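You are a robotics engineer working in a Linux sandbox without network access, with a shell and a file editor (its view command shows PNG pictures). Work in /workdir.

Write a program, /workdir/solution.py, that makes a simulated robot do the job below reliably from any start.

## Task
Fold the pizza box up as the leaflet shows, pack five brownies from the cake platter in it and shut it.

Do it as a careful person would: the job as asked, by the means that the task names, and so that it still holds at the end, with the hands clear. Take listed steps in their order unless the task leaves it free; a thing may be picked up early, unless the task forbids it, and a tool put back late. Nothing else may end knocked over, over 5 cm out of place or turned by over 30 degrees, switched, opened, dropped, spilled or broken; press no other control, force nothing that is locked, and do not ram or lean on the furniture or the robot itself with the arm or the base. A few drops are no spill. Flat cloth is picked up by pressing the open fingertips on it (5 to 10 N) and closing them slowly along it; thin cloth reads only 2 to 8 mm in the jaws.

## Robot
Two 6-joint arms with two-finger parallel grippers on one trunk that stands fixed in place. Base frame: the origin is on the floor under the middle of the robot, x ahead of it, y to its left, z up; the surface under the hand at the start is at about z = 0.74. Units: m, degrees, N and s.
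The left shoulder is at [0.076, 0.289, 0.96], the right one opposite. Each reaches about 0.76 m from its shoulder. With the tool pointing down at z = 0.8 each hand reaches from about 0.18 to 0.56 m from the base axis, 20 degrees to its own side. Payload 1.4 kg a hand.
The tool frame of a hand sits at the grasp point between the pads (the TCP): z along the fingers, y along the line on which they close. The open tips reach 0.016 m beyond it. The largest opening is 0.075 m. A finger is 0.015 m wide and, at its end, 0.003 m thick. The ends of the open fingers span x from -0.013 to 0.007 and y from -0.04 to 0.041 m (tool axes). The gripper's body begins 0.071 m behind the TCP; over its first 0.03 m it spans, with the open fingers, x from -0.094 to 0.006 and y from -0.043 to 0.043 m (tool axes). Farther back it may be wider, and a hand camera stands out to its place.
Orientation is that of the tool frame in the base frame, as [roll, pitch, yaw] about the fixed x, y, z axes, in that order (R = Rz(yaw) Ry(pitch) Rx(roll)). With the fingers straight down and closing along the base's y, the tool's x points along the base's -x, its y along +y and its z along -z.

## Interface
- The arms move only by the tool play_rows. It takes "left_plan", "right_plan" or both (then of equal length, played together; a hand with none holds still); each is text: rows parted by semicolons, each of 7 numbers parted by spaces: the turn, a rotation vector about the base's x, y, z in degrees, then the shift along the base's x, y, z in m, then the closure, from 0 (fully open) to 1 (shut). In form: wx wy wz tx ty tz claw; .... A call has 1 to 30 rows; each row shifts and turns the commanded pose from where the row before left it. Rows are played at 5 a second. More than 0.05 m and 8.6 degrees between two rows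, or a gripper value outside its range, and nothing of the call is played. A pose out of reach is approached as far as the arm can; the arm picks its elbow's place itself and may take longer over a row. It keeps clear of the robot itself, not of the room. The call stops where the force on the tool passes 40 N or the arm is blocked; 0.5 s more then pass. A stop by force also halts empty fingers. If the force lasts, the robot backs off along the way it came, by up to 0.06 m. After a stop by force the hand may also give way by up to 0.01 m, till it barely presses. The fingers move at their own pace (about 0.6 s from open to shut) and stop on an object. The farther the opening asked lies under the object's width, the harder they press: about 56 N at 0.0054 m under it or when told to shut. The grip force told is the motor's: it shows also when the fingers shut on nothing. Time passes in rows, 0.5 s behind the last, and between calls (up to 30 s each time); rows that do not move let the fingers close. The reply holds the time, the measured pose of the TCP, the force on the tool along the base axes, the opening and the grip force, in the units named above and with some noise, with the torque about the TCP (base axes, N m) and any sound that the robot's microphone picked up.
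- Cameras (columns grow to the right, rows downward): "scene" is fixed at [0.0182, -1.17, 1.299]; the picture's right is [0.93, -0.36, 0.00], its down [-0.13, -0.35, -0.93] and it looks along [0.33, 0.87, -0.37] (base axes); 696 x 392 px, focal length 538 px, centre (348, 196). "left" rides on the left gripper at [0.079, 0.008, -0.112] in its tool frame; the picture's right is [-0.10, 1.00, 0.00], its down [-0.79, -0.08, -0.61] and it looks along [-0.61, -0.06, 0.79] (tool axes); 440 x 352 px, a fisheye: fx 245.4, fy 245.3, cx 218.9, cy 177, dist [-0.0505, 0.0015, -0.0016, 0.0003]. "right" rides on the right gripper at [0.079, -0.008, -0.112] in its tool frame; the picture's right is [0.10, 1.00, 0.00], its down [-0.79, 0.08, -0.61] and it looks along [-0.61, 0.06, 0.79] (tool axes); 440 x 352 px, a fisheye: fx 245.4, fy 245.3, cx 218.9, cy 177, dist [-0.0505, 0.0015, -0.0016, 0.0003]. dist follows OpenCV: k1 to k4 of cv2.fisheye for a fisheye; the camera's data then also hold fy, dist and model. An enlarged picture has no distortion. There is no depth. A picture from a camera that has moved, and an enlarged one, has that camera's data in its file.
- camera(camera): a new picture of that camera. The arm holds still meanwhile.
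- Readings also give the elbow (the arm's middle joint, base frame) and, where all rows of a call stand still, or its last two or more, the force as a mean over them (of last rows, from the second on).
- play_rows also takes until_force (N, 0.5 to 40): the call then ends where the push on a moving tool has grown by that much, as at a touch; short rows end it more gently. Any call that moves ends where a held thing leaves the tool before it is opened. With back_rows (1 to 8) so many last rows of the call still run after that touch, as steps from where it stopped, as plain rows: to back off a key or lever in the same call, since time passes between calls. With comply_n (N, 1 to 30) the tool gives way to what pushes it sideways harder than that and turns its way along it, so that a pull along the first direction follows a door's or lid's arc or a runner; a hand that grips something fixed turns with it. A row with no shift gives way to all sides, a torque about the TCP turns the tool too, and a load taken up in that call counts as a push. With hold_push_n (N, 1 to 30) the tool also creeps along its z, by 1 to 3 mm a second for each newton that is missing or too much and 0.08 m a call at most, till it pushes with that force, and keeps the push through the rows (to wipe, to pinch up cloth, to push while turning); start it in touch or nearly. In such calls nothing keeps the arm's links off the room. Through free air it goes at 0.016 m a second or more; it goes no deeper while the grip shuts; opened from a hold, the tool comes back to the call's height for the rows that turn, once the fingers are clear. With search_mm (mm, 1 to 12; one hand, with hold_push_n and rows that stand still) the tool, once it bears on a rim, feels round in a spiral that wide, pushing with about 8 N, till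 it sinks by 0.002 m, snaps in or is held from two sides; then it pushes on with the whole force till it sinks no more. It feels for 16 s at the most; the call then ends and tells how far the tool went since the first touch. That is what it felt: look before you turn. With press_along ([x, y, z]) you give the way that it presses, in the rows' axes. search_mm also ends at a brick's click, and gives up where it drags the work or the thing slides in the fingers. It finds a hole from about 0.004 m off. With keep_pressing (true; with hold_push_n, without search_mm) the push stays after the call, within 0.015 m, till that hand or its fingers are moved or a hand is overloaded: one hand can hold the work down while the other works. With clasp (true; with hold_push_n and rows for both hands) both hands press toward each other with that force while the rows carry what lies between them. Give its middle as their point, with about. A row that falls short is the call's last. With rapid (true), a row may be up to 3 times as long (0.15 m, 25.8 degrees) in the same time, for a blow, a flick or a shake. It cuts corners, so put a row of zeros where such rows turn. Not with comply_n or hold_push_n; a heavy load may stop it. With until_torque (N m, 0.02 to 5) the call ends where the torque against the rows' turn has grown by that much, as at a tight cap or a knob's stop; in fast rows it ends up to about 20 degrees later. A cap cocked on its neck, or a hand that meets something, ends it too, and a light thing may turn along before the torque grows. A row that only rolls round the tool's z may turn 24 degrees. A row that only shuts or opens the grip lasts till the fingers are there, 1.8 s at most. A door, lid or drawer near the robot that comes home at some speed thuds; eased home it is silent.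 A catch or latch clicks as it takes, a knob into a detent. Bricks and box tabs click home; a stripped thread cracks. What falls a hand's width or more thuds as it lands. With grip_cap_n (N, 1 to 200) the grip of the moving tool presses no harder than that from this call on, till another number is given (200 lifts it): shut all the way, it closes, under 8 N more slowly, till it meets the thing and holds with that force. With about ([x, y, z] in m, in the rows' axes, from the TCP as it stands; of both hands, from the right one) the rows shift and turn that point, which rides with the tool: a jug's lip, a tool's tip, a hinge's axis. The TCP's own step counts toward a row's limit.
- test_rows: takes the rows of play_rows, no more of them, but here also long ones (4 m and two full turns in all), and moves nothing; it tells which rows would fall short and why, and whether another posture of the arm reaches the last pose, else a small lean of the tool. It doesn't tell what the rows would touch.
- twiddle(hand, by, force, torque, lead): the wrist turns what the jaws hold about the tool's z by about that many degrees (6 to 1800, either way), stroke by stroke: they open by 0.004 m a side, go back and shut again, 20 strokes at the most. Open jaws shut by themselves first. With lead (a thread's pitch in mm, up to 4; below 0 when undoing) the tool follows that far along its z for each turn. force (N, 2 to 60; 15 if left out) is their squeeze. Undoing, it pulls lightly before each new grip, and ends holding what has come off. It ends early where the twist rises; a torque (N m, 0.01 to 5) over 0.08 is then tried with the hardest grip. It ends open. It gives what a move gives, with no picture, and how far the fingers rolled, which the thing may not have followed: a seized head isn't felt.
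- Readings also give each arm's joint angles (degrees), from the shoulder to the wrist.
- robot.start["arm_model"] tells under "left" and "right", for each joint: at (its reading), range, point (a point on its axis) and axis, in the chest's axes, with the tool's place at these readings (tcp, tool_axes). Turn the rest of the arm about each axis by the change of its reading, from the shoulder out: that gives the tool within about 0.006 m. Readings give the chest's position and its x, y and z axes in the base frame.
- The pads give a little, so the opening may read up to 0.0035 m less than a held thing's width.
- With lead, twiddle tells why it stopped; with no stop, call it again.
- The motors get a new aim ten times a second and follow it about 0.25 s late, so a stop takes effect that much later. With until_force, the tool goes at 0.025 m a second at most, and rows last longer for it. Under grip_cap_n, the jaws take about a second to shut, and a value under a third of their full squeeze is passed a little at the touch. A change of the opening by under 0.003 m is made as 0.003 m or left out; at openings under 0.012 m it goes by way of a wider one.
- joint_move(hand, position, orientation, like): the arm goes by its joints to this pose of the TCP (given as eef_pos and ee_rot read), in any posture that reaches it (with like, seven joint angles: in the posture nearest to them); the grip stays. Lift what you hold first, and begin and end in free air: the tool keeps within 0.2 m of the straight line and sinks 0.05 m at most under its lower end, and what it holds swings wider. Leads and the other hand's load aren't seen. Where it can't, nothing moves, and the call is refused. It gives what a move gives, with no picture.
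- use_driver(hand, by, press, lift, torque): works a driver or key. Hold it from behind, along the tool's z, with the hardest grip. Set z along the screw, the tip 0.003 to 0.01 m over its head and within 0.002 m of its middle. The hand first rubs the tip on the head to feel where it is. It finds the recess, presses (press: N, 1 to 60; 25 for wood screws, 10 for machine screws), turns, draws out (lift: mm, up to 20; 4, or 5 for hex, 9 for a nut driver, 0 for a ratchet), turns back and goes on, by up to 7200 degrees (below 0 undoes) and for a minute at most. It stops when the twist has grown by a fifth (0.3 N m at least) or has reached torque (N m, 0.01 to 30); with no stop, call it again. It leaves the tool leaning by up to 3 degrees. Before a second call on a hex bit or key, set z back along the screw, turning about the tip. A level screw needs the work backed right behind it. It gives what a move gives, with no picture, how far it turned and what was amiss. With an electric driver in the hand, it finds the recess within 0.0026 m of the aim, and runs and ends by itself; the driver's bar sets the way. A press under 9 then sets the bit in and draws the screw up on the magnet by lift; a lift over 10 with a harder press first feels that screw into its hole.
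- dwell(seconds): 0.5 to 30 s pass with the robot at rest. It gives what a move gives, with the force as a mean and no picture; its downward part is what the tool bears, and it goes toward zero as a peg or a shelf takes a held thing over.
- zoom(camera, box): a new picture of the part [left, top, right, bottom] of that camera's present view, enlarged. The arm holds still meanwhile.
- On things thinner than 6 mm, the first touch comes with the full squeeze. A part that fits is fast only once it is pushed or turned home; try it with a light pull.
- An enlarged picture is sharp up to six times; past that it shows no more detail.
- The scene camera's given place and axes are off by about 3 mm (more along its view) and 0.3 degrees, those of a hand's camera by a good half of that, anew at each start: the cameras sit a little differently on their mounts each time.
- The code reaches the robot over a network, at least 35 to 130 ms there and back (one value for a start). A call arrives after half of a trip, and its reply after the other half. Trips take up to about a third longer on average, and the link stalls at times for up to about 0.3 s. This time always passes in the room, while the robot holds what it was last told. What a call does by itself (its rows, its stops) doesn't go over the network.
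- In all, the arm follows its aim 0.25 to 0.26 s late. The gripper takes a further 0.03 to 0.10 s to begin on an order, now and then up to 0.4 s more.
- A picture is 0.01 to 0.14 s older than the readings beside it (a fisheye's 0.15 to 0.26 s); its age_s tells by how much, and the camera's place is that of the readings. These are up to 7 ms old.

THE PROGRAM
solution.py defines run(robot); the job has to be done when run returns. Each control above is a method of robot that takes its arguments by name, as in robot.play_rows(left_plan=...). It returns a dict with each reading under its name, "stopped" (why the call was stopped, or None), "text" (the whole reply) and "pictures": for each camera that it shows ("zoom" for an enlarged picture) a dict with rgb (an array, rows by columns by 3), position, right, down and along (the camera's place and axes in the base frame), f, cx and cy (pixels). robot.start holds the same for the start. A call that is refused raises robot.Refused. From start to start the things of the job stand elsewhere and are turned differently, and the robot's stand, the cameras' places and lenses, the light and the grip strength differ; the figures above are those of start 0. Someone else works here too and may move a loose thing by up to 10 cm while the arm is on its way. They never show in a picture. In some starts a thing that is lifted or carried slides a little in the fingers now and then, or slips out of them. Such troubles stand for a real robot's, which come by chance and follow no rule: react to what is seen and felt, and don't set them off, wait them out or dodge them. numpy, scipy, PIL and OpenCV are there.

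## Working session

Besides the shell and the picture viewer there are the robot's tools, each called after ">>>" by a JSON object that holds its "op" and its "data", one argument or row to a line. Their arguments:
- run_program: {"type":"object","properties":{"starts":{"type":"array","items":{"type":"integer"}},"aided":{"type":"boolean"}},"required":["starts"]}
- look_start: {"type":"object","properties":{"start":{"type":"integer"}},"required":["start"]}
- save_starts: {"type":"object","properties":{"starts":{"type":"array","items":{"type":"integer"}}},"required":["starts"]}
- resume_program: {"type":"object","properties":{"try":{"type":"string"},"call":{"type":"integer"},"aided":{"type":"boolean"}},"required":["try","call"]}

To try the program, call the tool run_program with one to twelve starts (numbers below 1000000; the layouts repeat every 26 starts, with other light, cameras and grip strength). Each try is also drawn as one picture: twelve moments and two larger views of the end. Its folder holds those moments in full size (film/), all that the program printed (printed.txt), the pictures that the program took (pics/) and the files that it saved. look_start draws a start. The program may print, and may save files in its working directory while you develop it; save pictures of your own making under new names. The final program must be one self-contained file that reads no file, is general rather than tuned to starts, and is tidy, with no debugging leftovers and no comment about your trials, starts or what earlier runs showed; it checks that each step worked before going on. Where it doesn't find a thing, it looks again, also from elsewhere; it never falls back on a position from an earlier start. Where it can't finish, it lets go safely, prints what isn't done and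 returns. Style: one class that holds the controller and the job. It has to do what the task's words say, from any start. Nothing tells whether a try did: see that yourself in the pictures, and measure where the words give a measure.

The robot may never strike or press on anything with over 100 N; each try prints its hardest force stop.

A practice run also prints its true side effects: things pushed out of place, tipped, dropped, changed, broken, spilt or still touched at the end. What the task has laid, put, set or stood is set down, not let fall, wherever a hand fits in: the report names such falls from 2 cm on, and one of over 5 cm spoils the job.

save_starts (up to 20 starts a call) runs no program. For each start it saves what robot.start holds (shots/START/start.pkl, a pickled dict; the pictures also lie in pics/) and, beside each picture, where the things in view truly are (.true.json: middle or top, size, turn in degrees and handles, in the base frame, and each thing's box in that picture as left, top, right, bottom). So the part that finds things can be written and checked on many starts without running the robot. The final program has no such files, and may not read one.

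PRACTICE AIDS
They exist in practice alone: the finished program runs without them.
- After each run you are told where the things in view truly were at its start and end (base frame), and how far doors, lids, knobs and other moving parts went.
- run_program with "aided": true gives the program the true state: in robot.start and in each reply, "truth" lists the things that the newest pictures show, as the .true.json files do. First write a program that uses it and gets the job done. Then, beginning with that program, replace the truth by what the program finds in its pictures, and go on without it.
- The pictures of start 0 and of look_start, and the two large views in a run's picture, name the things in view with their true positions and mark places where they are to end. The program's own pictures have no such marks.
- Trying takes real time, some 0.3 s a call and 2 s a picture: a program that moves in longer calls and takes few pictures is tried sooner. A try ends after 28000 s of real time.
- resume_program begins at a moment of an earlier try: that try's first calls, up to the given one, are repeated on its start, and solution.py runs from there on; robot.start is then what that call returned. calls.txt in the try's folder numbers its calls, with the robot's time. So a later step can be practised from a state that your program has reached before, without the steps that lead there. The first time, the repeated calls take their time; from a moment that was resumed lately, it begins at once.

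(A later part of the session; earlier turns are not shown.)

```bash
cd /workdir; cat src/d_job.py src/e_two.py
```

```text
    # ------------------------------------------------------------ laying the blank ready

    def survey(self):
        """Find the blank, and calibrate both arms on it from several sides."""
        for hand in HANDS:
            self.reset(BOX, self.search(hand, self.reading['pictures'][hand]), vec(0.03, 0.03, 0.1))
        for hand, side in zip(HANDS, (1, -1)):
            self.park(OTHER[hand])
            middle = self.state[BOX][1] - 0.09
            for x, y, height, yaw, pitch in ((0.3, 0.05, 0.24, 0, -15), (0.33, 0.17, 0.16, -80, 0), (0.36, 0.05, 0.1, 35, 5)):
                self.glide(hand, Way(vec(x, np.clip(middle * side + y, -0.03, 0.35) * side, TABLE + height),
                                     attitude(yaw * side, pitch), OPEN, np.zeros(6)))
                self.learn_fingertips(hand, self.look(hand))
        self.nearest = self.state[BOX][0] - 0.06       # the table is known only where the blank has lain

    def suppose(self, place, function):
        """The function's value if the box stood at this place."""
        kept = self.state[BOX].copy()
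        self.state[BOX] = place
        value = function()
        self.state[BOX] = kept
        return value

    def rim(self):
        """Points on the edges of all panels, in the box frame."""
        turns, shifts = fold_blank(self.state[FOLDS])
        return np.einsum('nij,nj->ni', turns[RIM_PANEL], RIM_POINT) + shifts[RIM_PANEL]

    def arrange(self, margin, enough=3, other_than=None):
        """See to it that the box stands where the function margin is good, on the table and clear of the platter."""
        low = self.rim()
        low = low[low[:, 2] < 0.03]

        def score():
            origin, axes = self.box_frame()
            room = 1000 * min(self.platter_edge - origin[0] - (low @ axes[0]).max(), origin[0] - self.nearest) + 3
            return room if room < 0 else min(room, margin())

        for _ in range(4):
            here = self.state[BOX].copy()
            if other_than is None and score() >= enough:
                return
            places = [vec(x, y, np.radians(yaw)) for x in np.arange(self.nearest + 0.01, self.platter_edge - 0.1, 0.01)
                      for y in (here[1], 0, 0.06, 0.12, 0.17) for yaw in (0, -6, 6)
                      if other_than is None or abs(x - other_than) > 0.012]
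            best = -np.inf, here
            for place in sorted(places, key=lambda place: np.linalg.norm((place - here) * [1, 0.5, 0]) + 0.3 * abs(place[2])):
                best = max(best, (self.suppose(place, score), place), key=lambda pair: pair[0])
                if best[0] > enough + 10:
                    break
            if other_than is None and best[0] < score() + 4:
                break
            self.slide_box(best[1])
            other_than = None
        if score() < -6:
            raise GiveUp('there is no place on the table where the box can be worked on')

    def slide_box(self, place):
        """Slide the box to a place (x, y, yaw) with a finger of each hand on it."""
        start = self.state[BOX].copy()
        across = np.clip(0.34 - (start[0] + place[0]) / 2, -0.04, 0.04)
        spots = {'left': vec(across, 0.13 if self.angle('inner wall') < 3 else 0.04, CARD), 'right': vec(across, -0.24, CARD)}

        def touch(hand, tool, height=0.0, force=NONE):
            return self.way(spots[hand] + height * Z, tool, 0, force=force)

        def ease(hand, yaw, pitch):
            def margin():
                return self.margin(hand, [touch(hand, attitude(yaw, pitch), force=-12 * Z), touch(hand, attitude(yaw, pitch), 0.1)])
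            return min(self.suppose(start, margin), self.suppose(place, margin), 15) - 0.1 * pitch - 0.02 * abs(yaw)

        tools = {hand: attitude(*max(product((0, -20, 20, -40, 40), (0, 10, 20, 30, 40)), key=lambda pair: ease(hand, *pair)))
                 for hand in HANDS}
        self.glide('left', touch('left', tools['left'], 0.025), 0.008, right=touch('right', tools['right'], 0.025))
        self.move({hand: [touch(hand, tools[hand], *step) for step in ((0.014,), (0.007,), (0,), (0, -4 * Z), (0, -9 * Z))]
                   for hand in HANDS})
        spots = {hand: self.in_box(hand, TIP)[0] * [1, 1, 0] + CARD * Z for hand in HANDS}
        count = int(np.linalg.norm((place - start) * [1, 1, 0.25]) / 0.015) + 2
        plans, pulls = {hand: [] for hand in HANDS}, {}
        for share in np.arange(1, count + 1) / count:
            self.state[BOX] = start + share * (place - start)
            for hand in HANDS:
                heading = np.r_[(place - start)[:2], 0] @ self.box_frame()[1] + (place - start)[2] * np.cross(Z, spots[hand])
                pulls[hand] = 5 * heading / (np.linalg.norm(heading) + 0.002)
                plans[hand].append(touch(hand, tools[hand], force=pulls[hand] - 9 * Z))
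        self.move(plans, still=1)
        for _ in range(2):
            short = {hand: (spots[hand] - self.in_box(hand, TIP)[0]) * [1, 1, 0] for hand in HANDS}
            if max(map(np.linalg.norm, short.values())) > 0.004:
                pulls = {hand: pulls[hand] + 200 * short[hand] for hand in HANDS}
                self.move({hand: [touch(hand, tools[hand], force=pulls[hand] - 9 * Z)] for hand in HANDS}, still=1)
        spots = {hand: self.in_box(hand, TIP)[0] * [1, 1, 0] + CARD * Z for hand in HANDS}
        self.settle({hand: [touch(hand, tools[hand], force=-6 * Z), touch(hand, tools[hand], 0.005),
                            touch(hand, tools[hand], 0.11)._replace(width=OPEN)] for hand in HANDS}, 0.02)
        self.disturb(0.01, 3)
        for hand in HANDS:
            self.look(hand)

    # ------------------------------------------------------------ creasing a panel that lies on the table

    def straddle(self, hinge, hand, yaw, pitch, along):
        """A hold with one fingertip inside the crease and the other beyond the panel's edge."""
        panel, tool = PANELS[hinge], attitude(yaw, pitch)
        return Hold(hand, hinge, panel.hinge + along * np.abs(np.cross(panel.outward, Z)) + CARD * Z, panel.outward,
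                    ((panel.outline - panel.hinge) @ panel.outward).max() - 0.003 * (hinge == 'inner wall'),
                    tool, -np.sign(tool[:, 1] @ panel.outward), np.sign(pitch) * 0.006 - 0.001)

    def pinch_way(self, hold, inset, lean, width, press=0, outer=0, lift=0, squeeze=0):
        """The inner fingertip stands inset from the crease and the hand leans inward about it."""
        inner_tip, outer_tip = (vec(hold.heel, side * (width / 2 + 0.001), TIP[2]) for side in (hold.inner, -hold.inner))
        return self.way(hold.origin - inset * hold.outward + lift * Z, turn(np.cross(hold.outward, Z), lean) @ hold.tool,
                        max(width - squeeze, 0), inner_tip, -press * (Z + self.BIAS * (lean > 0) * hold.outward),
                        inner_tip + outer * (outer_tip - inner_tip))

    def pinch_state(self, hold):
        """How far the inner fingertip is inside the crease, and the hand's lean."""
        point, tool = self.in_box(hold.hand, vec(hold.heel, hold.inner * (self.width(hold.hand) / 2 + 0.001), TIP[2]))
        return (hold.origin - point) @ hold.outward, np.degrees(np.arcsin(-hold.inner * tool[2, 1]))

    def hold_margin(self, hold):
        ways = [self.pinch_way(hold, *pose) for pose in (
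            (0.018, -2, OPEN, 20, 0.3), (0.03, 38, 0.05, 11), (0.018, 0, OPEN, 0, 0, 0.012), (0.018, 0, OPEN, 0, 0, 0.07))]
        return min(self.margin(hold.hand, ways), 1000 * (self.platter_edge - ways[2].tcp[0] - 0.045))

    def choose_hold(self, hinge, span, pitches=(0,)):
        """The best hold on a crease within span of its middle, and its margin."""
        yaws = (90, -90) if PANELS[hinge].outward[0] else (0, 180)
        best = -np.inf, None
        for pitch, along, hand, yaw in product(pitches, (0, span, -span), HANDS, yaws):
            hold = self.straddle(hinge, hand, yaw, pitch, along)
            best = max(best, (min(self.hold_margin(hold), 16) - 0.3 * abs(pitch) - 20 * abs(along), hold), key=lambda pair: pair[0])
        return best

    def bearable(self, hold, lean):
        """The hardest push for which the command stays near enough to the tool."""
        ends = [forward(self.root[hold.hand], sum(self.motor_angles(hold.hand, self.pinch_way(hold, 0.025, lean, 0.06, push))[:2]))[0]
                for push in (0, 10)]
        return min(20, 0.084 * 10 / np.linalg.norm(ends[1] - ends[0]))

    LEAN, SQUEEZE, BIAS, FIRST_SQUEEZE, ROWS = 44, 8, 0.15, 13, 5

    def stroke(self, hold, bend):
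        """Pinch the panel's edge and lean the hand, which lifts the panel; then close on it till it is bent so far."""
        hand, angle = hold.hand, max(self.angle(hold.hinge), 0)
        out, rise = hold.radius * cos(angle) + CARD / 2 * sin(angle), hold.radius * sin(angle)
        flat = angle < 4
        inset = min(0.046, (0.0705 if flat else 0.069) - out)
        width, level = min(OPEN, inset + out + 0.014), -2.3 if flat else -0.5
        press, outer = self.bearable(hold, 0), 0.3 * flat
        top = max(lean for lean in range(self.LEAN, 23, -4)
                  if lean < 28 or self.margin(hand, [self.pinch_way(hold, inset, lean, 0.05, self.bearable(hold, lean))]) > 2)
        if not self.settle({hand: [self.pinch_way(hold, inset, level, width, lift=rise + lift) for lift in (0.03, 0.012)]},
                           0.002 + angle / 20000, 0.3 + 0.7 * np.abs(hold.outward), grip_cap_n=200):
            return
        lifts = [*np.linspace(rise + 0.012, 0.008, int(rise / 0.014) + 2)[1:], 0.004, 0]
        going = self.move({hand: [self.pinch_way(hold, inset, level, width, lift=lift) for lift in lifts]
                           + [self.pinch_way(hold, inset, level, width, share * press, outer) for share in (0.2, 0.45, 0.7, 1)]})
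        inset = self.pinch_state(hold)[0]
        angles = np.arange(angle, bend + 1)
        spans, rises = inset + hold.radius * cos(angles), hold.radius * sin(angles)
        chords = np.sqrt(np.maximum(spans ** 2 + rises ** 2 - rise ** 2, 1e-6))
        leans = np.maximum.accumulate(np.degrees(np.arctan2(rises, spans) - np.arctan2(rise, chords)))
        gripped = np.argmax(np.r_[(leans >= top) | (angles - leans > 62), True][:len(angles)]) or len(angles) - 1
        reached = angles[gripped]
        going = going and self.move({hand: [self.pinch_way(hold, inset, level, width if flat else chords[0], press, outer,
                                                           squeeze=0.012 + (width - chords[0]) * flat)] * 4},
                                    grip_cap_n=self.FIRST_SQUEEZE if flat else max(8, self.SQUEEZE))
        top = min(top, max(leans[gripped], 30))
        closing = reached - top > 53 or angle > 45
        last = inset * sin(bend) / sin(bend - top) - 0.001
        ways = []
        for lean in np.arange(1, self.ROWS + 1) * top / self.ROWS:
            span = max(np.interp(lean, leans[:gripped + 1], chords[:gripped + 1]), last)
            ways.append(self.pinch_way(hold, inset, lean, span, self.bearable(hold, lean), squeeze=min(0.02, span - last)))
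        going = going and self.move({hand: ways}, quick=True, grip_cap_n=self.FIRST_SQUEEZE if flat else self.SQUEEZE)
        if going and closing:
            inset, lean = self.pinch_state(hold)
            last, press = inset * sin(bend) / sin(bend - lean) - 0.001, self.bearable(hold, top)
            self.move({hand: [self.pinch_way(hold, inset, top, span, press, squeeze=0.001)
                              for span in [*np.linspace(max(self.width(hand) - 0.005, last), last, 4), last, last, last]]}, grip_cap_n=8)
            reached = bend
        inset, lean = self.pinch_state(hold)
        self.settle({hand: [self.pinch_way(hold, inset, lean, (self.width(hand) + OPEN) / 2, 7), self.pinch_way(hold, inset, lean, OPEN, 4),
                            self.pinch_way(hold, inset, lean, OPEN, lift=0.005), self.pinch_way(hold, inset, 0.6 * lean, OPEN, lift=0.04),
                            self.pinch_way(hold, inset, 0, OPEN, lift=0.09)]}, 0.03, grip_cap_n=200)
        rest = max(0.62 * (reached - 15), angle)
        self.expect(hold.hinge, (angle + rest) / 2, max((rest - angle) / 3, 6))
        self.disturb()

    def crease(self, hinge, span, goal, bend):
        """Raise a panel stroke by stroke till it stays at goal."""
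        hold, idle = None, 0
        for _ in range(12):
            before = self.angle(hinge)
            pitches = (0,) if before < 14 else (0, 10, 20)
            if hold is None or idle == 2 or self.hold_margin(hold) < 0:
                self.arrange(lambda: self.choose_hold(hinge, span, pitches)[0], other_than=self.state[BOX][0] if idle == 2 else None)
                hold, idle = self.choose_hold(hinge, span, pitches)[1], 0
                self.park(OTHER[hold.hand])
                self.glide(hold.hand, self.pinch_way(hold, 0.02, 0, OPEN, lift=0.09))
                self.look(hold.hand)
            self.stroke(hold, bend)
            self.look(hold.hand)
            if self.angle(hinge) > goal:
                return
            idle = idle + 1 if self.angle(hinge) < before + 2.5 else 0
        raise GiveUp('the %s does not stay up' % hinge)

    # ------------------------------------------------------------ folding with one hand while the other holds

    def leeway(self, way, points):
        """The gap in mm between a hand at a waypoint and points that are given in the box frame."""
        origin, axes = self.box_frame()
        local = (origin + points @ axes.T - way.tcp) @ way.tool
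        normals, distances = finger_faces(way.width)
        body = outside(local, np.array([[-0.044, 0, -0.13], [0.05, 0, -0.125]]), np.array([[0.05, 0.06, 0.07], [0.05, 0.02, 0.025]]))
        return 1000 * min((local @ normals.T - distances).max(1).min(), body.min())

    def choose_brace(self, hand, ways, spots, force):
        """Where and how the hand can press the box down while the other goes through its waypoints, and the margin."""
        rooms = [self.occupied(OTHER[hand], way, True) for way in ways]
        raised = self.rim()
        raised = raised[raised[:, 2] > 0.008]
        side = 1 if hand == 'right' else -1
        options = sorted((40 * rank / len(spots) * 0.2 + 0.03 * abs(yaw) + 0.12 * pitch + 0.12 * roll, spot, yaw, pitch, roll)
                         for (rank, spot), yaw, pitch, roll in product(enumerate(spots), (0, 30, -30, 60, -60), (0, 15, 30), (0, 15, 28)))
        best = -np.inf, None
        for cost, spot, yaw, pitch, roll in options:
            if 14 - cost <= best[0]:
                break
            way = self.way(vec(*spot, CARD), attitude(side * yaw, pitch, side * roll), 0, force=-force * Z)
            margin = min(14, self.margin(hand, [way, way._replace(tcp=way.tcp + 0.08 * Z, wrench=np.zeros(6))]))
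            if margin - cost > best[0]:
                room = self.occupied(hand, way)
                margin = min(margin, self.leeway(way, raised) - 3, *(self.between(room, other) for other in rooms))
                best = max(best, (margin - cost, margin, way), key=lambda option: option[0])
        return best[1:]

    def brace(self, hand, way):
        """Bring the shut fingers down on the box and press."""
        def above(height, share=0):
            return way._replace(tcp=way.tcp + height * Z, wrench=share * way.wrench)

        if not self.glide(hand, above(0.02), 0.006):
            raise GiveUp('the %s hand cannot get to where it should hold the box' % hand)
        self.move({hand: [above(0.012), above(0.006), above(0), above(0, 0.2), above(0, 0.5), way]})

    def let_go(self, hand):
        """Lift the hand that holds the box down."""
        way = self.aim[hand]
        free = way._replace(tcp=self.true_pose(hand)[0], wrench=np.zeros(6))
        self.settle({hand: [way._replace(wrench=0.4 * way.wrench), free._replace(tcp=free.tcp + 0.006 * Z),
                            free._replace(tcp=free.tcp + 0.1 * Z)]}, 0.03)

    def behind(self, hinge, angle, spot, tool, off=0.0, push=0.0):
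        """The waypoint at which the shut fingers touch the back of a panel, their tip by a spot of the flat blank."""
        folds, number = self.state[FOLDS].copy(), NAMES.index(hinge)
        folds[number - 1] = np.radians(angle)
        rotation, shift = (part[number] for part in fold_blank(folds))
        tip, back = rotation @ spot + shift, -rotation[:, 2]
        normals, distances = finger_faces(0)
        edge = (RIM_POINT[RIM_PANEL == number] @ rotation.T + shift - tip) @ tool + TIP
        rates = normals @ (back @ tool)
        crossings = (edge @ normals.T - distances) / np.where(np.abs(rates) < 1e-6, 1e-6, rates)
        enter, leave = np.where(rates > -1e-6, crossings, -1).max(1), np.where(rates > -1e-6, 1, crossings).min(1)
        clear = max([np.abs(back @ tool) @ vec(0.008, 0.003, 0), *leave[leave > enter]])
        return self.way(tip + (clear + CARD / 2 + off) * back, tool, 0, force=-push * back)

    def sweep_ways(self, hinge, spot, tool, bend, push):
        """Waypoints to come down behind a panel, to push it over till it is bent so far, and to let it spring back."""
        start = self.angle(hinge)
        down = self.behind(hinge, start, spot, tool, 0.012)
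        over = [self.behind(hinge, angle, spot, tool, push=push * (angle - start) / (bend - start))
                for angle in np.linspace(start, bend, int((bend - start) / 12) + 2)]
        back = [self.behind(hinge, bend - less, spot, tool, less / 8000) for less in (20, 40, 60)]
        return ([down._replace(tcp=down.tcp + 0.045 * Z), down], over, back + [back[-1]._replace(tcp=back[-1].tcp + 0.07 * Z)])

    def sweep(self, hand, hinge, ways, bend):
        """Carry out the waypoints of sweep_ways, and see how the panel stays."""
        down, over, back = ways
        if self.glide(hand, down[0], 0.005) and self.move({hand: down[1:]}, step=0.02):
            self.move({hand: over}, still=2)
        self.settle({hand: back}, 0.03)
        self.expect(hinge, 0.6 * (bend - 15), 12)
        self.disturb(0.003, 1)

    def ear_ways(self, hand, ear, bend):
        """The sweep that folds an ear in, with the fingers turned to lie flat on it at the end, and its margin."""
        panel = PANELS[ear]
        across, along = np.sign(panel.hinge[:2])
        spot = panel.hinge + 0.04 * panel.outward + 0.002 * across * X
        best = -np.inf, None
        for pitch, yaw in product((0, 15, 30), (60, 30, 0)):
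            ways = self.sweep_ways(ear, spot, turn(Y, -pitch) @ attitude(yaw * across * along), bend, 1.5)
            margin = min(self.margin(hand, ways[0] + ways[1][::4] + ways[2][-1:]), 14)
            best = max(best, (margin - 0.2 * pitch + 0.05 * yaw - 3, ways), key=lambda pair: pair[0])
        return best

    def fold_ears(self, end):
        """Fold the two ears at the front or the back of the sides inward."""
        hand, along = ('left', 1) if end == 'front' else ('right', -1)
        ears = ['%s %s ear' % (side, end) for side in ('far', 'near')]
        ways = [way for ear in ears for part in self.ear_ways(hand, ear, 150)[1] for way in part[::4]]
        spots = [(x, -along * y) for y in (0.04, 0.07, 0.125, 0.14) for x in (0, -0.03, 0.02)]
        margin, way = self.choose_brace(OTHER[hand], ways, spots, 14)
        self.say('brace margin', margin, way.tcp * 1e3)
        self.park(hand)
        self.brace(OTHER[hand], way)
        for ear in ears:
            self.sweep(hand, ear, self.ear_ways(hand, ear, 150)[1], 150)
            self.look(hand)
        self.let_go(OTHER[hand])

    # ------------------------------------------------------------ the front wall

    def roll_way(self, y, z, lean, width, force=(0, 0), squeeze=0):
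        """The inner finger's tip is at y, z across the front wall, and the hand leans outward."""
        tip = vec(-0.001, -width / 2, TIP[2])
        return self.way(vec(-0.006, y, z), turn(X, -lean) @ attitude(0, self.roll_pitch), width - squeeze, tip, vec(0, *force))

    roll_pitch = 0
```

```bash
cd /workdir; cat dev/wrap.py dev/fake.py dev/mk.sh dev/mont.py dev/show.py; cat /tmp/e.py
```

```text
# ---------------------------------------------------------------- DEV
import os, sys, pickle, glob, traceback
np.set_printoptions(precision=1, suppress=True, linewidth=220)
START = int(re.findall(r'start(\d+)', os.getcwd())[-1]) if 'start' in os.getcwd() else -1
def short(n): return {'front wall':'FW','wall top':'WT','inner wall':'IW','back wall':'BW','lid':'L','flap':'FL'}.get(n) or n[0]+''.join(w[0] for w in n.split()[1:]).upper()
def own(n): return n[10:].replace('left', 'far').replace('right', 'near').replace('lid wing', 'wing').replace('lid flap', 'flap')
class Spy:
    def __init__(s, robot):
        s.r, s.start, s.n, s.Refused = robot, robot.start, 0, robot.Refused
        s.ang, s.seen, s.box, s.br, s.t, s.tilt = {}, {}, None, [], 0, 0; s.take(robot.start)
    def take(s, r):
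        s.t = r.get('time_s', s.t); T = r.get('truth') or []
        s.seen = {own(t['name']): t['now'] for t in T if 'now' in t}; s.ang.update(s.seen)
        for t in T:
            if t['name'] == 'pizza box': s.box = vec(*t['centre'][:2], (t['yaw'] + 360) % 360 - 180); s.tilt = t['tilt']
        b = [t for t in T if t['name'] == 'brownie']
        if b: s.br = b
    def __getattr__(s, name):
        def f(**k):
            r = getattr(s.r, name)(**k); s.n += 1; s.take(r); s.last = r; return r
        return f
class Dev(PizzaBoxJob):
    SAVE = None
    def __init__(s, robot, resume=None):
        s.out = open('log.txt', 'w', buffering=1); s.snaps = {}; s.pics = []; s.told = {}
        super().__init__(Spy(robot))
        if resume:
            S = pickle.load(open(glob.glob('/workdir/runs/%s_start%d' % (resume, START))[0] + '/snaps.pkl', 'rb'))
            t = min(S, key=lambda t: abs(t - robot.start['time_s'])); d = pickle.loads(S[t]); s.robot.n = d.pop('n'); s.robot.ang = {**d.pop('ang'), **s.robot.ang}
            d['aim'] = {h: Way(*w) for h, w in d['aim'].items()}; s.__dict__.update(d); s.snaps[t] = S[t]; s.say('resumed at call', s.robot.n, 't', t, robot.start['time_s'])
    def say(s, *a): print(*a, file=s.out)
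    def keep(s):
        d = {k: v for k, v in s.__dict__.items() if k not in ('robot', 'out', 'snaps', 'pics', 'told', 'hold')}
        d['aim'] = {h: tuple(w) for h, w in s.aim.items()}
        d['reading'] = {k: v for k, v in s.reading.items() if k != 'pictures'}
        s.snaps[s.robot.t] = pickle.dumps({**d, 'n': s.robot.n, 'ang': dict(s.robot.ang)})
    def where(s):
        fr = [f for f in traceback.extract_stack() if f.name not in ('move', 'where', 'observe', 'head', 'settle', 'glide', 'look', '<module>', 'run', 'main')]
        return '%s:%d' % (fr[-1].name[:9], fr[-1].lineno)
    def head(s):
        R = s.robot; ch = {n: v for n, v in R.seen.items() if abs(v - s.told.get(n, 0)) >= 1}; s.told.update(ch)
        b = '' if R.box is None else ' B%.0f,%.0f,%.1f%s' % (R.box[0] * 1e3, R.box[1] * 1e3, R.box[2], ' tilt%s' % R.tilt if R.tilt else '')
        if b == s.told.get('b'): b = ''
        else: s.told['b'] = b
        return '#%d t%.0f %s%s %s' % (R.n, R.t, s.where(), b, ' '.join('%s=%.0f' % (short(n), v) for n, v in ch.items()))
    def move(s, plans, **k):
        ok = super().move(plans, **k); o = ''
        for h in plans:
            p, T = s.in_box(h, TIP); F = np.array(s.reading[h + '_contact_force']) @ s.box_frame()[1]
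            o += ' |%s %.0f,%.0f,%.0f w%.1f g%.0f F%.0f,%.0f,%.0f' % (h[0], *p * 1e3, s.width(h) * 1e3, s.reading[h + '_gripper_force'], *F)
            hold = s.__dict__.get('hold')
            if hold and hold.hand == h: d, l = s.pinch_state(hold); o += ' d%.0f l%.0f' % (d * 1e3, l)
        x = [l for l in s.reading['text'].split('\n') if 'out of reach' in l or 'ound' in l[:8] or 'heard' in l]
        s.say(s.head() + o, (s.reading['stopped'] or '')[-110:], *[l[-150:] for l in x]); s.keep()
        return ok
    def rebase(s, *a, **k):
        super().rebase(*a, **k)
        if len(s.aim) == 2: s.keep()
    def observe(s, hand, picture):
        s.pics.append(dict(n=s.robot.n, hand=hand, pic=picture, state=s.state.copy(), spread=s.spread.copy(), reading={k: v for k, v in s.reading.items() if k not in ('pictures', 'truth')}, aim=dict(s.aim), sighted=set(s.sighted), ang=dict(s.robot.ang), box=s.robot.box))
        ok = super().observe(hand, picture); R = s.robot; e = s.state[BOX]
        A = ' '.join('%s~%.0f(%.0f)±%.0f' % (short(n), s.angle(n), R.ang.get(n, 0), s.doubt(n)) for n in HINGES if max(abs(s.angle(n)), abs(R.ang.get(n, 0))) > 1.5)
        s.say(s.head(), 'SEE', hand[0], 'ok' if ok else 'FAIL', '%.2f %d %s' % (s.match[0], s.match[1], 'anew' * s.match[2]), 'est %.0f,%.0f,%.1f' % (e[0] * 1e3, e[1] * 1e3, np.degrees(e[2])), A); s.keep()
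        return ok
    def stroke(s, hold, *a, **k):
        s.hold = hold
        try: return super().stroke(hold, *a, **k)
        finally: s.hold = None
    def slide_box(s, place):
        s.say('SLIDE to %.0f,%.0f,%.0f' % (place[0] * 1e3, place[1] * 1e3, np.degrees(place[2]))); return super().slide_box(place)
    def survey(s):
        br = s.robot.br; super().survey(); br = br or s.robot.br
        if not hasattr(s, 'platter_edge'): s.platter_edge = np.mean([t['centre'][0] for t in br]) - 0.036 + s.state[BOX][0] - s.robot.box[0]
    def mark(s, tag):
        R = s.robot; m = 'MARK %s #%d t%.0f ' % (tag, R.n, R.t) + ' '.join('%s=%.0f' % (short(n), v) for n, v in R.ang.items() if abs(v) > 1.5); s.say(m); print(m); s.keep()
def main(robot, steps, resume=None, cls=None):
    j = (cls or Dev)(robot, resume)
    try: steps(j)
    except GiveUp as e: print('GIVEUP', e); j.say('GIVEUP', e)
    except Exception: print(traceback.format_exc()[-700:]); j.say(traceback.format_exc())
    j.mark('end'); pickle.dump(j.snaps, open('snaps.pkl', 'wb')); pickle.dump([{**p, 'aim': {h: tuple(w) for h, w in p['aim'].items()}} for p in j.pics], open('pics.pkl', 'wb'))
# offline dry run: kinematics only, pictures are skipped.  fake.py START [RUN CALL]
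import sys,os,pickle,glob,json,time,numpy as np
os.makedirs('/tmp/dry',exist_ok=True); os.chdir('/tmp/dry'); sys.path.insert(0,'/tmp')
import job as J
from scipy.spatial.transform import Rotation as R
class Fake:
    Refused=RuntimeError
    def __init__(s,n,run=None,call=None):
        s.start=pickle.load(open('/workdir/shots/%d/start.pkl'%(n%26),'rb')); s.t=0; J.START=n
        s.start['truth']=json.load(open(glob.glob('/workdir/shots/%d/**/*scene*.true.json'%(n%26),recursive=True)[0]))['things']
        if run:
            S=pickle.load(open('/workdir/runs/%s_start%d/snaps.pkl'%(run,n),'rb'))
            s.t,d=min(((t,pickle.loads(v)) for t,v in S.items()),key=lambda p:abs(p[1]['n']-int(call)))
            s.start.update(d['reading']); s.start['time_s']=s.t; s.start['truth']=[]
        s.r=dict(s.start)
    def play_rows(s,left_plan=None,right_plan=None,rapid=False,**k):
        r=dict(s.r); r['text']=''; r['stopped']=None
        for h,p in(('left',left_plan),('right',right_plan)):
            if not p: continue
            rows=np.array([[float(v) for v in x.split()] for x in p.split(';')]); assert len(rows)<=30
            P=np.array(r[h+'_eef_pos']); M=R.from_euler('xyz',r[h+'_ee_rot'],degrees=True)
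            for x in rows:
                assert np.linalg.norm(x[:3])<=8.6*(3 if rapid else 1) and np.linalg.norm(x[3:6])<=0.05*(3 if rapid else 1)
                P=P+x[3:6]; M=R.from_rotvec(np.radians(x[:3]))*M
            r[h+'_eef_pos']=P; r[h+'_ee_rot']=M.as_euler('xyz',degrees=True); r[h+'_grip_width']=0.075*(1-rows[-1,6]); n=len(rows)
        s.t+=n*0.2+0.6; r['time_s']=s.t; r.pop('truth',None); s.r=r; return r
    def camera(s,camera): return {'pictures':{camera:s.start['pictures'][camera]}}
    def zoom(s,camera,box): return {'pictures':{'zoom':s.start['pictures'][camera]}}
    def dwell(s,seconds): return s.r
def obs(s,hand,picture): s.match=(1,0,False); return True
J.PizzaBoxJob.observe=obs; J.PizzaBoxJob.learn_fingertips=lambda *a:None
J.FRICTION_LAG[:]=0
if __name__=='__main__':
    t=time.process_time(); J.run(Fake(int(sys.argv[1]),*sys.argv[2:])); print('cpu',time.process_time()-t)
#!/bin/bash
cd /workdir; cat src/[a-y]_*.py dev/wrap.py $1 > solution.py; cp solution.py /tmp/job.py; python3 -m py_compile solution.py && rm -rf __pycache__
import pickle,sys,numpy as np,cv2
from PIL import Image
def mont(ims,cols,out='/tmp/a.png',scale=1,labels=None):
    h=max(i.shape[0] for i in ims); w=max(i.shape[1] for i in ims)
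    rows=(len(ims)+cols-1)//cols
    M=np.zeros((rows*h,cols*w,3),np.uint8)
    for k,i in enumerate(ims):
        i=np.ascontiguousarray(i).copy()
        if labels: cv2.putText(i,str(labels[k]),(4,16),0,0.55,(255,0,0),2)
        M[k//cols*h:k//cols*h+i.shape[0],k%cols*w:k%cols*w+i.shape[1]]=i
    if scale!=1: M=cv2.resize(M,None,fx=scale,fy=scale,interpolation=cv2.INTER_AREA if scale<1 else cv2.INTER_CUBIC)
    Image.fromarray(M).save(out)
import sys,glob; sys.path.insert(0,'/workdir/dev')
from mont import *
d=sorted(glob.glob('/workdir/runs/*'))[-1] if sys.argv[1]=='last' else glob.glob('/workdir/runs/%s*'%sys.argv[1])[0]
L=[e for e in pickle.load(open(d+'/L.pkl','rb')) if 'pic' in e]
idx=eval('list(range(len(L)))[%s]'%sys.argv[2]) if ':' in sys.argv[2] else eval('[%s]'%sys.argv[2])
mont([L[i]['pic']['rgb'] for i in idx],int(sys.argv[3]) if len(sys.argv)>3 else 4,scale=float(sys.argv[4]) if len(sys.argv)>4 else 0.8,labels=['%d %s'%(i,L[i]['tag']) for i in idx])
def chain(fw,phi,s,off=0.004):
    top=vec(0.1015,0.0015)+0.051*vec(cos(fw),sin(fw)); a=fw+phi/2; b=fw+phi
    return top+0.0068*vec(cos(a),sin(a))+s*vec(cos(b),sin(b))+off*vec(sin(b),-cos(b))
def steps(j):
    j.expect('wall top',15,2); j.expect('inner wall',6,2)
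    for h in('far side','near side'): j.expect(h,66,3)
    j.look('left')
    W=j.roll_way
    under=[W(0.225,0.04,50,0),W(0.218,0.007,50,0)]
    lift=[W(0.201,0.008,50,0)]+[W(*chain(fw,phi,s),lean,0,(-f*sin(fw+phi*0.7),f*cos(fw+phi*0.7))) for fw,phi,s,lean,f in((2,21,0.04,50,0.5),(10,24,0.037,50,1),(20,28,0.034,48,1.2),(32,34,0.031,44,1.5),(44,40,0.029,38,1.8),(56,47,0.028,31,2),(68,55,0.027,23,2.3),(80,65,0.027,15,2.6))]
    u=chain(80,65,0.027)
    wide=[W(*u,15,w,(-2,-1.5)) for w in(0.015,0.03,0.05,0.05)]
    over=[W(0.076,0.063,24,0.046,(-2.5,-3.5)),W(0.067,0.052,28,0.043,(-2.5,-4.5))]
    down=[W(0.068,0.039,20,0.038,(-2,-4.5)),W(0.073,0.028,10,0.031,(-1,-4))]
    shut=[W(0.083,0.022,4,0.02,(0,-2)),W(0.093,0.02,0,0.011,(0,0)),W(0.093,0.02,0,0.01,(0,0),0.01)]
    m,way=j.choose_brace('right',[lift[-1],wide[-1],over[-1],down[-1],shut[-1]],[(x,y) for y in(-0.02,-0.04,-0.06,-0.075) for x in(0,-0.03)],18)
    j.say('brace',m,way.tcp*1e3,'margin',j.margin('left',under+lift+wide+over+down+shut))
    j.glide('left',under[0],0.004); j.brace('right',way)
    j.settle({'left':under[1:]},0.002); j.move({'left':lift[:4]},step=0.012); j.move({'left':lift[4:]},step=0.012)
    for part in(wide,over,down,shut[:2]):
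        j.move({'left':part},step=0.008,still=1); j.say(j.reading['text'][-200:] if 'lick' in j.reading['text'] else '')
    j.move({'left':shut[2:]},still=4,grip_cap_n=25); j.say(j.reading['text'][-300:]); j.mark('squeezed')
    j.move({'left':[W(0.075,0.02,0,0.045),W(0.075,0.1,0,0.045)]},grip_cap_n=200); j.let_go('right')
    for h in('front wall','wall top','inner wall','far side','near side','far front ear','near front ear'): j.expect(h,89,4)
    j.observe('left',j.snap('left')); j.observe('right',j.snap('right'))
def run(robot): main(robot,steps,'033')
```

View /workdir/dev/leaflet.png

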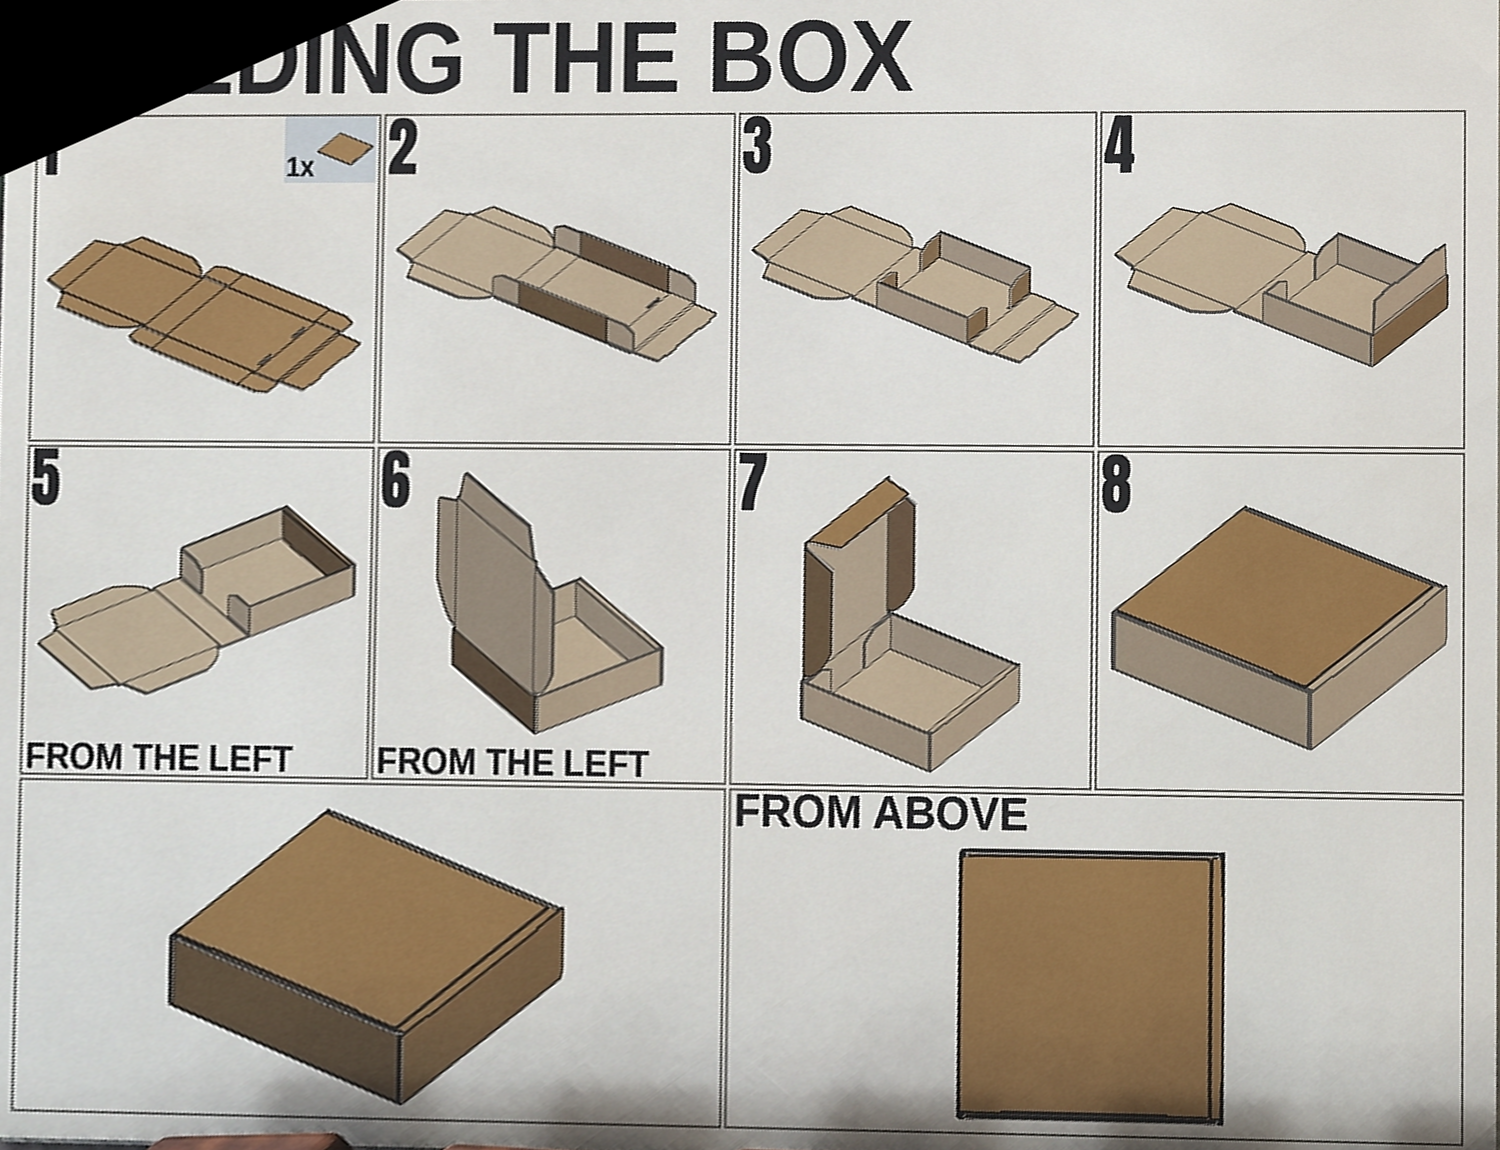

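```bash
cd /workdir; ls runs | tail -12; ls runs/034_start1 runs/034_start1/film; cat runs/034_start1/log.txt | cut -c1-220; ls runs/021*
```

```text
029_start4
029_start6
029_start9
030_start1
030_start13
030_start20
030_start4
030_start6
031_start4
032_start1
033_start1
034_start1
runs/034_start1:
calls.txt
film
film.png
log.txt
pics
pics.pkl
printed.txt
snaps.pkl
solution.py

runs/034_start1/film:
00_485s.png
01_485s.png
02_512s.png
03_512s.png
04_540s.png
05_540s.png
06_570s.png
07_570s.png
08_601s.png
09_601s.png
10_606s.png
11_606s.png
resumed at call 350 t 576.3 576.4
#351 t576 steps:1085 B403,-32,0.0 IW=6 WT=15 nFE=75 fFE=82 nS=65 fS=65 FL=88 SEE l ok 0.82 106  est 387,-32,-1.1 WT~14(15)±2 IW~5(6)±2 FL~88(88)±0 fS~67(65)±2 fFE~78(82)±2 fBE~78(78)±2 fW~80(81)±1 nS~66(65)±1 nFE~76(75)±
brace 14 [385.1 -71.5 759. ] margin 37.30404589242966
#352 t579 steps:1096  |l -7,227,40 w0.0 g38 F0,0,1 
#353 t582 brace:918 nBE=77 fBE=77 |r -1,-37,24 w0.0 g43 F2,0,0 
#354 t583 brace:920  |r 1,-40,2 w0.0 g43 F1,1,18 
#355 t584 steps:1097  |l -5,217,10 w0.0 g39 F0,1,1 
#356 t585 steps:1097  |l -7,218,5 w0.0 g38 F-0,0,1 
#357 t586 steps:1097  |l -7,217,6 w0.0 g38 F1,0,-1 
#358 t588 steps:1097 IW=13 WT=28 FW=11 |l -5,181,46 w0.0 g38 F1,2,-2 
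#359 t592 steps:1097 IW=17 WT=34 FW=81 nFE=90 fFE=90 |l -3,81,84 w0.0 g38 F-1,2,2 
#360 t594 steps:1099 IW=14 WT=29 FW=89 nFE=99 fFE=99 |l -1,101,78 w49.7 g0 F1,0,3 

#361 t596 steps:1099 WT=39 IW=19 FW=100 nFE=126 fFE=125 nS=69 |l -3,77,56 w44.0 g0 F-1,1,5 

#362 t598 steps:1099 WT=44 IW=21 FW=103 nFE=140 fFE=141 nS=70 |l -3,73,56 w31.3 g1 F-3,3,13 

#363 t599 steps:1099 WT=48 IW=17 FW=104 nFE=146 fFE=146 nS=69 |l -1,76,56 w11.3 g1 F-1,0,11 

#364 t601 steps:1100 FW=103 nFE=143 fFE=142 |l -1,72,58 w0.0 g1 F-2,-0,12 
angles: [32.2, 48.8, 0.0, 86.9, 40.0, 90.8, 31.2]
right_elbow: [0.2449, -0.1831, 1.134]
left joints allow a turn about the tool's z of: [20.0, -80.0]
chest position: [-0.0003, -0.0001, 0.9601]
chest axes: [[1.0, 0.0, 0.0004], [0.0, 1.0, 0.0], [-0.0004, 0.0, 1.0]]
stops so far: 2, the hardest at 40 N
MARK squeezed #364 t601 IW=16 WT=49 FW=103 fFE=142 nFE=143 nBE=77 fBE=77 FL=88 fW=81 fS=65 nS=69 nW=81
#365 t602 steps:1101 IW=9 WT=28 FW=85 nFE=90 nS=67 fS=68 |l -6,103,98 w44.8 g0 F-0,1,-1 
#366 t604 let_go:926 B403,-34,0.0 nFE=89 fFE=89 |r -2,-45,42 w0.0 g43 F-0,1,-1  right hand out of reach, approached as far as the arm can: row 4 (row 4: the arm would meet the other arm; short by 0.023 m and 0.0 degrees)
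#367 t604 let_go:926 B403,-35,0.0 FW=83 nFE=88 fFE=88 |r -2,-46,42 w0.0 g44 F-0,-0,-0  right hand out of reach, approached as far as the arm can: row 1 (row 1: the arm would meet the other arm; short by 0.029 m and 1.0 d
#368 t605 let_go:926 B403,-37,0.0 FW=82 nFE=87 fFE=86 |r -2,-46,42 w0.0 g43 F-1,0,0  right hand out of reach, approached as far as the arm can: row 1 (row 1: the arm would meet the other arm; short by 0.028 m and 0.0 deg
#369 t605 steps:1103  SEE l FAIL 0.53 36 anew est 387,-32,-1.1 FW~89(82)±4 WT~89(28)±4 IW~89(9)±4 FL~88(88)±0 fS~89(68)±4 fFE~89(86)±4 fBE~78(77)±2 fW~80(81)±1 nS~89(67)±4 nFE~89(87)±4 nBE~81(77)±12 nW~80(81)±1
#370 t605 steps:1103 B403,-40,0.0 FW=80 nFE=85 fFE=85 SEE r FAIL 0.22 30 anew est 387,-32,-1.1 FW~89(80)±4 WT~89(28)±4 IW~89(9)±4 FL~88(88)±0 fS~89(68)±4 fFE~89(85)±4 fBE~78(77)±2 fW~80(81)±1 nS~89(67)±4 nFE~89(85)±4 nBE
MARK end #370 t605 IW=9 WT=28 FW=80 fFE=85 nFE=85 nBE=77 fBE=77 FL=88 fW=81 fS=68 nS=67 nW=81
L.pkl
calls.txt
film
film.png
pics
printed.txt
s.pkl
solution.py
```

View /workdir/start0/pics/000_scene.png

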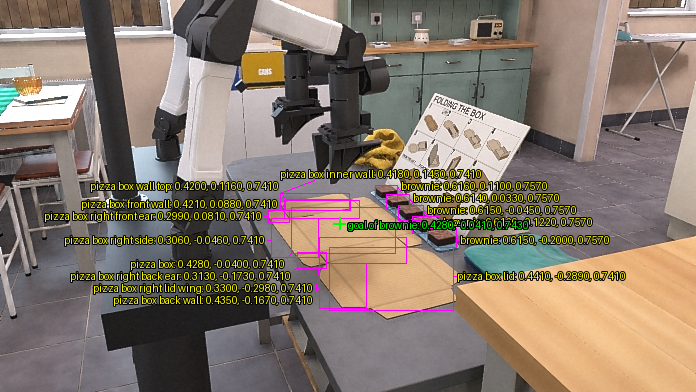

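```bash
cd /workdir; cat dev/ko.py | cut -c1-260; cat runs/033_start1/log.txt | cut -c1-200 | sed -n 1,30p; python3 -c "import numpy,scipy;print(numpy.__version__,scipy.__version__)"
```

```text
import pickle,re,sys,numpy as np
sys.path.insert(0,'/tmp'); import job as J
from scipy.optimize import least_squares
D=pickle.load(open('/workdir/runs/032_start1/ko.pkl','rb'))
root={'left':np.array([0.06,0.3,0.9598]),'right':np.array([0.06,-0.3,0.9598])}
def links(h,p,R):
    q=J.inverse(root[h],p,R)[0]; sw=J.spin(q[0]*J.Z); o=sw[:,0]; sh=root[h]+0.02*o
    el=sh+J.UPPER_ARM*(np.sin(q[1])*o+np.cos(q[1])*J.Z); s=q[1]+q[2]-J.ELBOW_BEND
    wr=el+J.FOREARM*(np.sin(s)*o+np.cos(s)*J.Z); ce=p-R@J.WRIST_TO_TCP
    return np.array([el,wr,ce])
S={'arm':[],'trunk':[]}
for d in D:
    m=re.match(r"left hand would fall short: row 2 \(row 2: the arm would meet the (other arm|robot's body); short by ([\d.]+) m and ([\d.]+)",d['text'])
    if not m or float(m[3])>1: continue
    L=np.linalg.norm(d['a']-d['b']); s=float(m[2])
    if s>L-0.02: continue
    p=d['b']+s*(d['a']-d['b'])/L
    S['arm' if m[1]=='other arm' else 'trunk'].append(dict(p=p,R=d['tool'],w=d['w'],op=d['other'][0],oR=d['other'][1],ow=d['ow'],s=s,L=links('left',p,d['tool']),oL=links('right',*d['other'])))
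if __name__=='__main__':
    print({k:len(v) for k,v in S.items()}); print(np.unique([round(x['s'],3) for x in S['trunk']])[:40])
    T=S['trunk']; res=[]
    for x in T:
        hull=x['p']+J.HULL@x['R'].T
        res.append(np.maximum(hull[:,0]-J.TRUNK_FRONT,np.maximum(J.TRUNK_LOW-hull[:,2],hull[:,2]-J.TRUNK_HIGH)).min()*1e3)
    res=np.array(res); print(np.percentile(res,[0,5,25,50,75,95,100]))
resumed at call 300 t 484.6 484.6
#301 t486 park:673 B390,-17,2.0 FL=88 nW=81 fW=81 nBE=-1 nFE=-1 |r -87,-430,223 w75.1 g0 F-1,1,-1 
brace margin 14 [ 377.5 -143.   759. ]
#302 t489 brace:918 fS=72 nS=69 |r 2,-121,21 w0.0 g42 F2,-0,0 
#303 t491 brace:920  |r -1,-127,3 w0.0 g42 F-0,1,13 
#304 t494 sweep:955 fFE=1 |l 135,137,64 w0.0 g43 F1,0,1 
#305 t495 sweep:955  |l 136,139,23 w0.0 g43 F0,0,1 
#306 t499 sweep:956 fFE=151 fS=65 |l 90,65,39 w0.0 g43 F-2,1,0 
#307 t501 sweep:957 fFE=78 |l 67,119,110 w0.0 g43 F1,1,-0 
#308 t501 fold_ears:985  SEE l ok 0.81 89  est 380,-19,1.9 FL~88(88)±0 fS~72(65)±0 fFE~78(78)±2 fW~79(81)±1 nS~70(69)±0 nW~79(81)±2
#309 t504 sweep:955  |l -146,135,63 w0.0 g43 F0,-0,1 
#310 t505 sweep:955  |l -146,140,56 w0.0 g42 F1,-0,-0 
#311 t506 sweep:955  |l -145,137,15 w0.0 g43 F-1,-0,1 
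#312 t510 sweep:956 nFE=146 nS=67 |l -88,66,37 w0.0 g43 F-0,2,1 
#313 t512 sweep:957 nFE=76 |l -69,126,113 w0.0 g43 F-0,0,-0 
#314 t512 fold_ears:985  SEE l ok 0.76 109  est 374,-16,1.1 FL~88(88)±0 fS~72(65)±0 fFE~78(78)±2 fW~79(81)±1 nS~70(67)±0 nFE~81(76)±12 nW~79(81)±2
#315 t514 let_go:926 nS=65 |r 1,-131,101 w0.0 g42 F1,1,-0 
MARK front ears #315 t514 fFE=78 nFE=76 FL=88 fW=81 fS=65 nS=65 nW=81
brace margin 14 [366.8 108.8 758.2]
#316 t517 park:673  |r -82,-432,225 w75.1 g0 F0,-1,0 
#317 t519 brace:918  |l 2,124,23 w0.0 g43 F-1,0,0 
#318 t521 brace:920  |l -2,124,5 w0.0 g42 F-1,-0,17 
#319 t523 sweep:955  |r 134,-136,66 w0.0 g39 F1,0,0 
#320 t524 sweep:955  |r 135,-139,20 w0.0 g39 F-0,-0,2 
#321 t528 sweep:956 fBE=151 fS=67 |r 90,-66,37 w0.0 g38 F-3,-1,1 
#322 t530 sweep:957 fBE=78 |r 67,-120,107 w0.0 g38 F-0,1,-0 
#323 t530 fold_ears:985  SEE r ok 0.82 137  est 379,-16,0.7 FL~88(88)±0 fS~72(67)±0 fFE~78(77)±2 fBE~78(78)±2 fW~79(81)±1 nS~70(65)±0 nFE~81(76)±12 nW~80(81)±1
#324 t534 sweep:955  |r -145,-136,63 w0.0 g39 F-0,-1,0 
#325 t535 sweep:955  |r -146,-138,14 w0.0 g39 F-1,2,4 
#326 t538 sweep:956 nBE=151 nS=66 |r -91,-68,36 w0.0 g39 F-1,-1,0 
2.3.5 1.16.1
```

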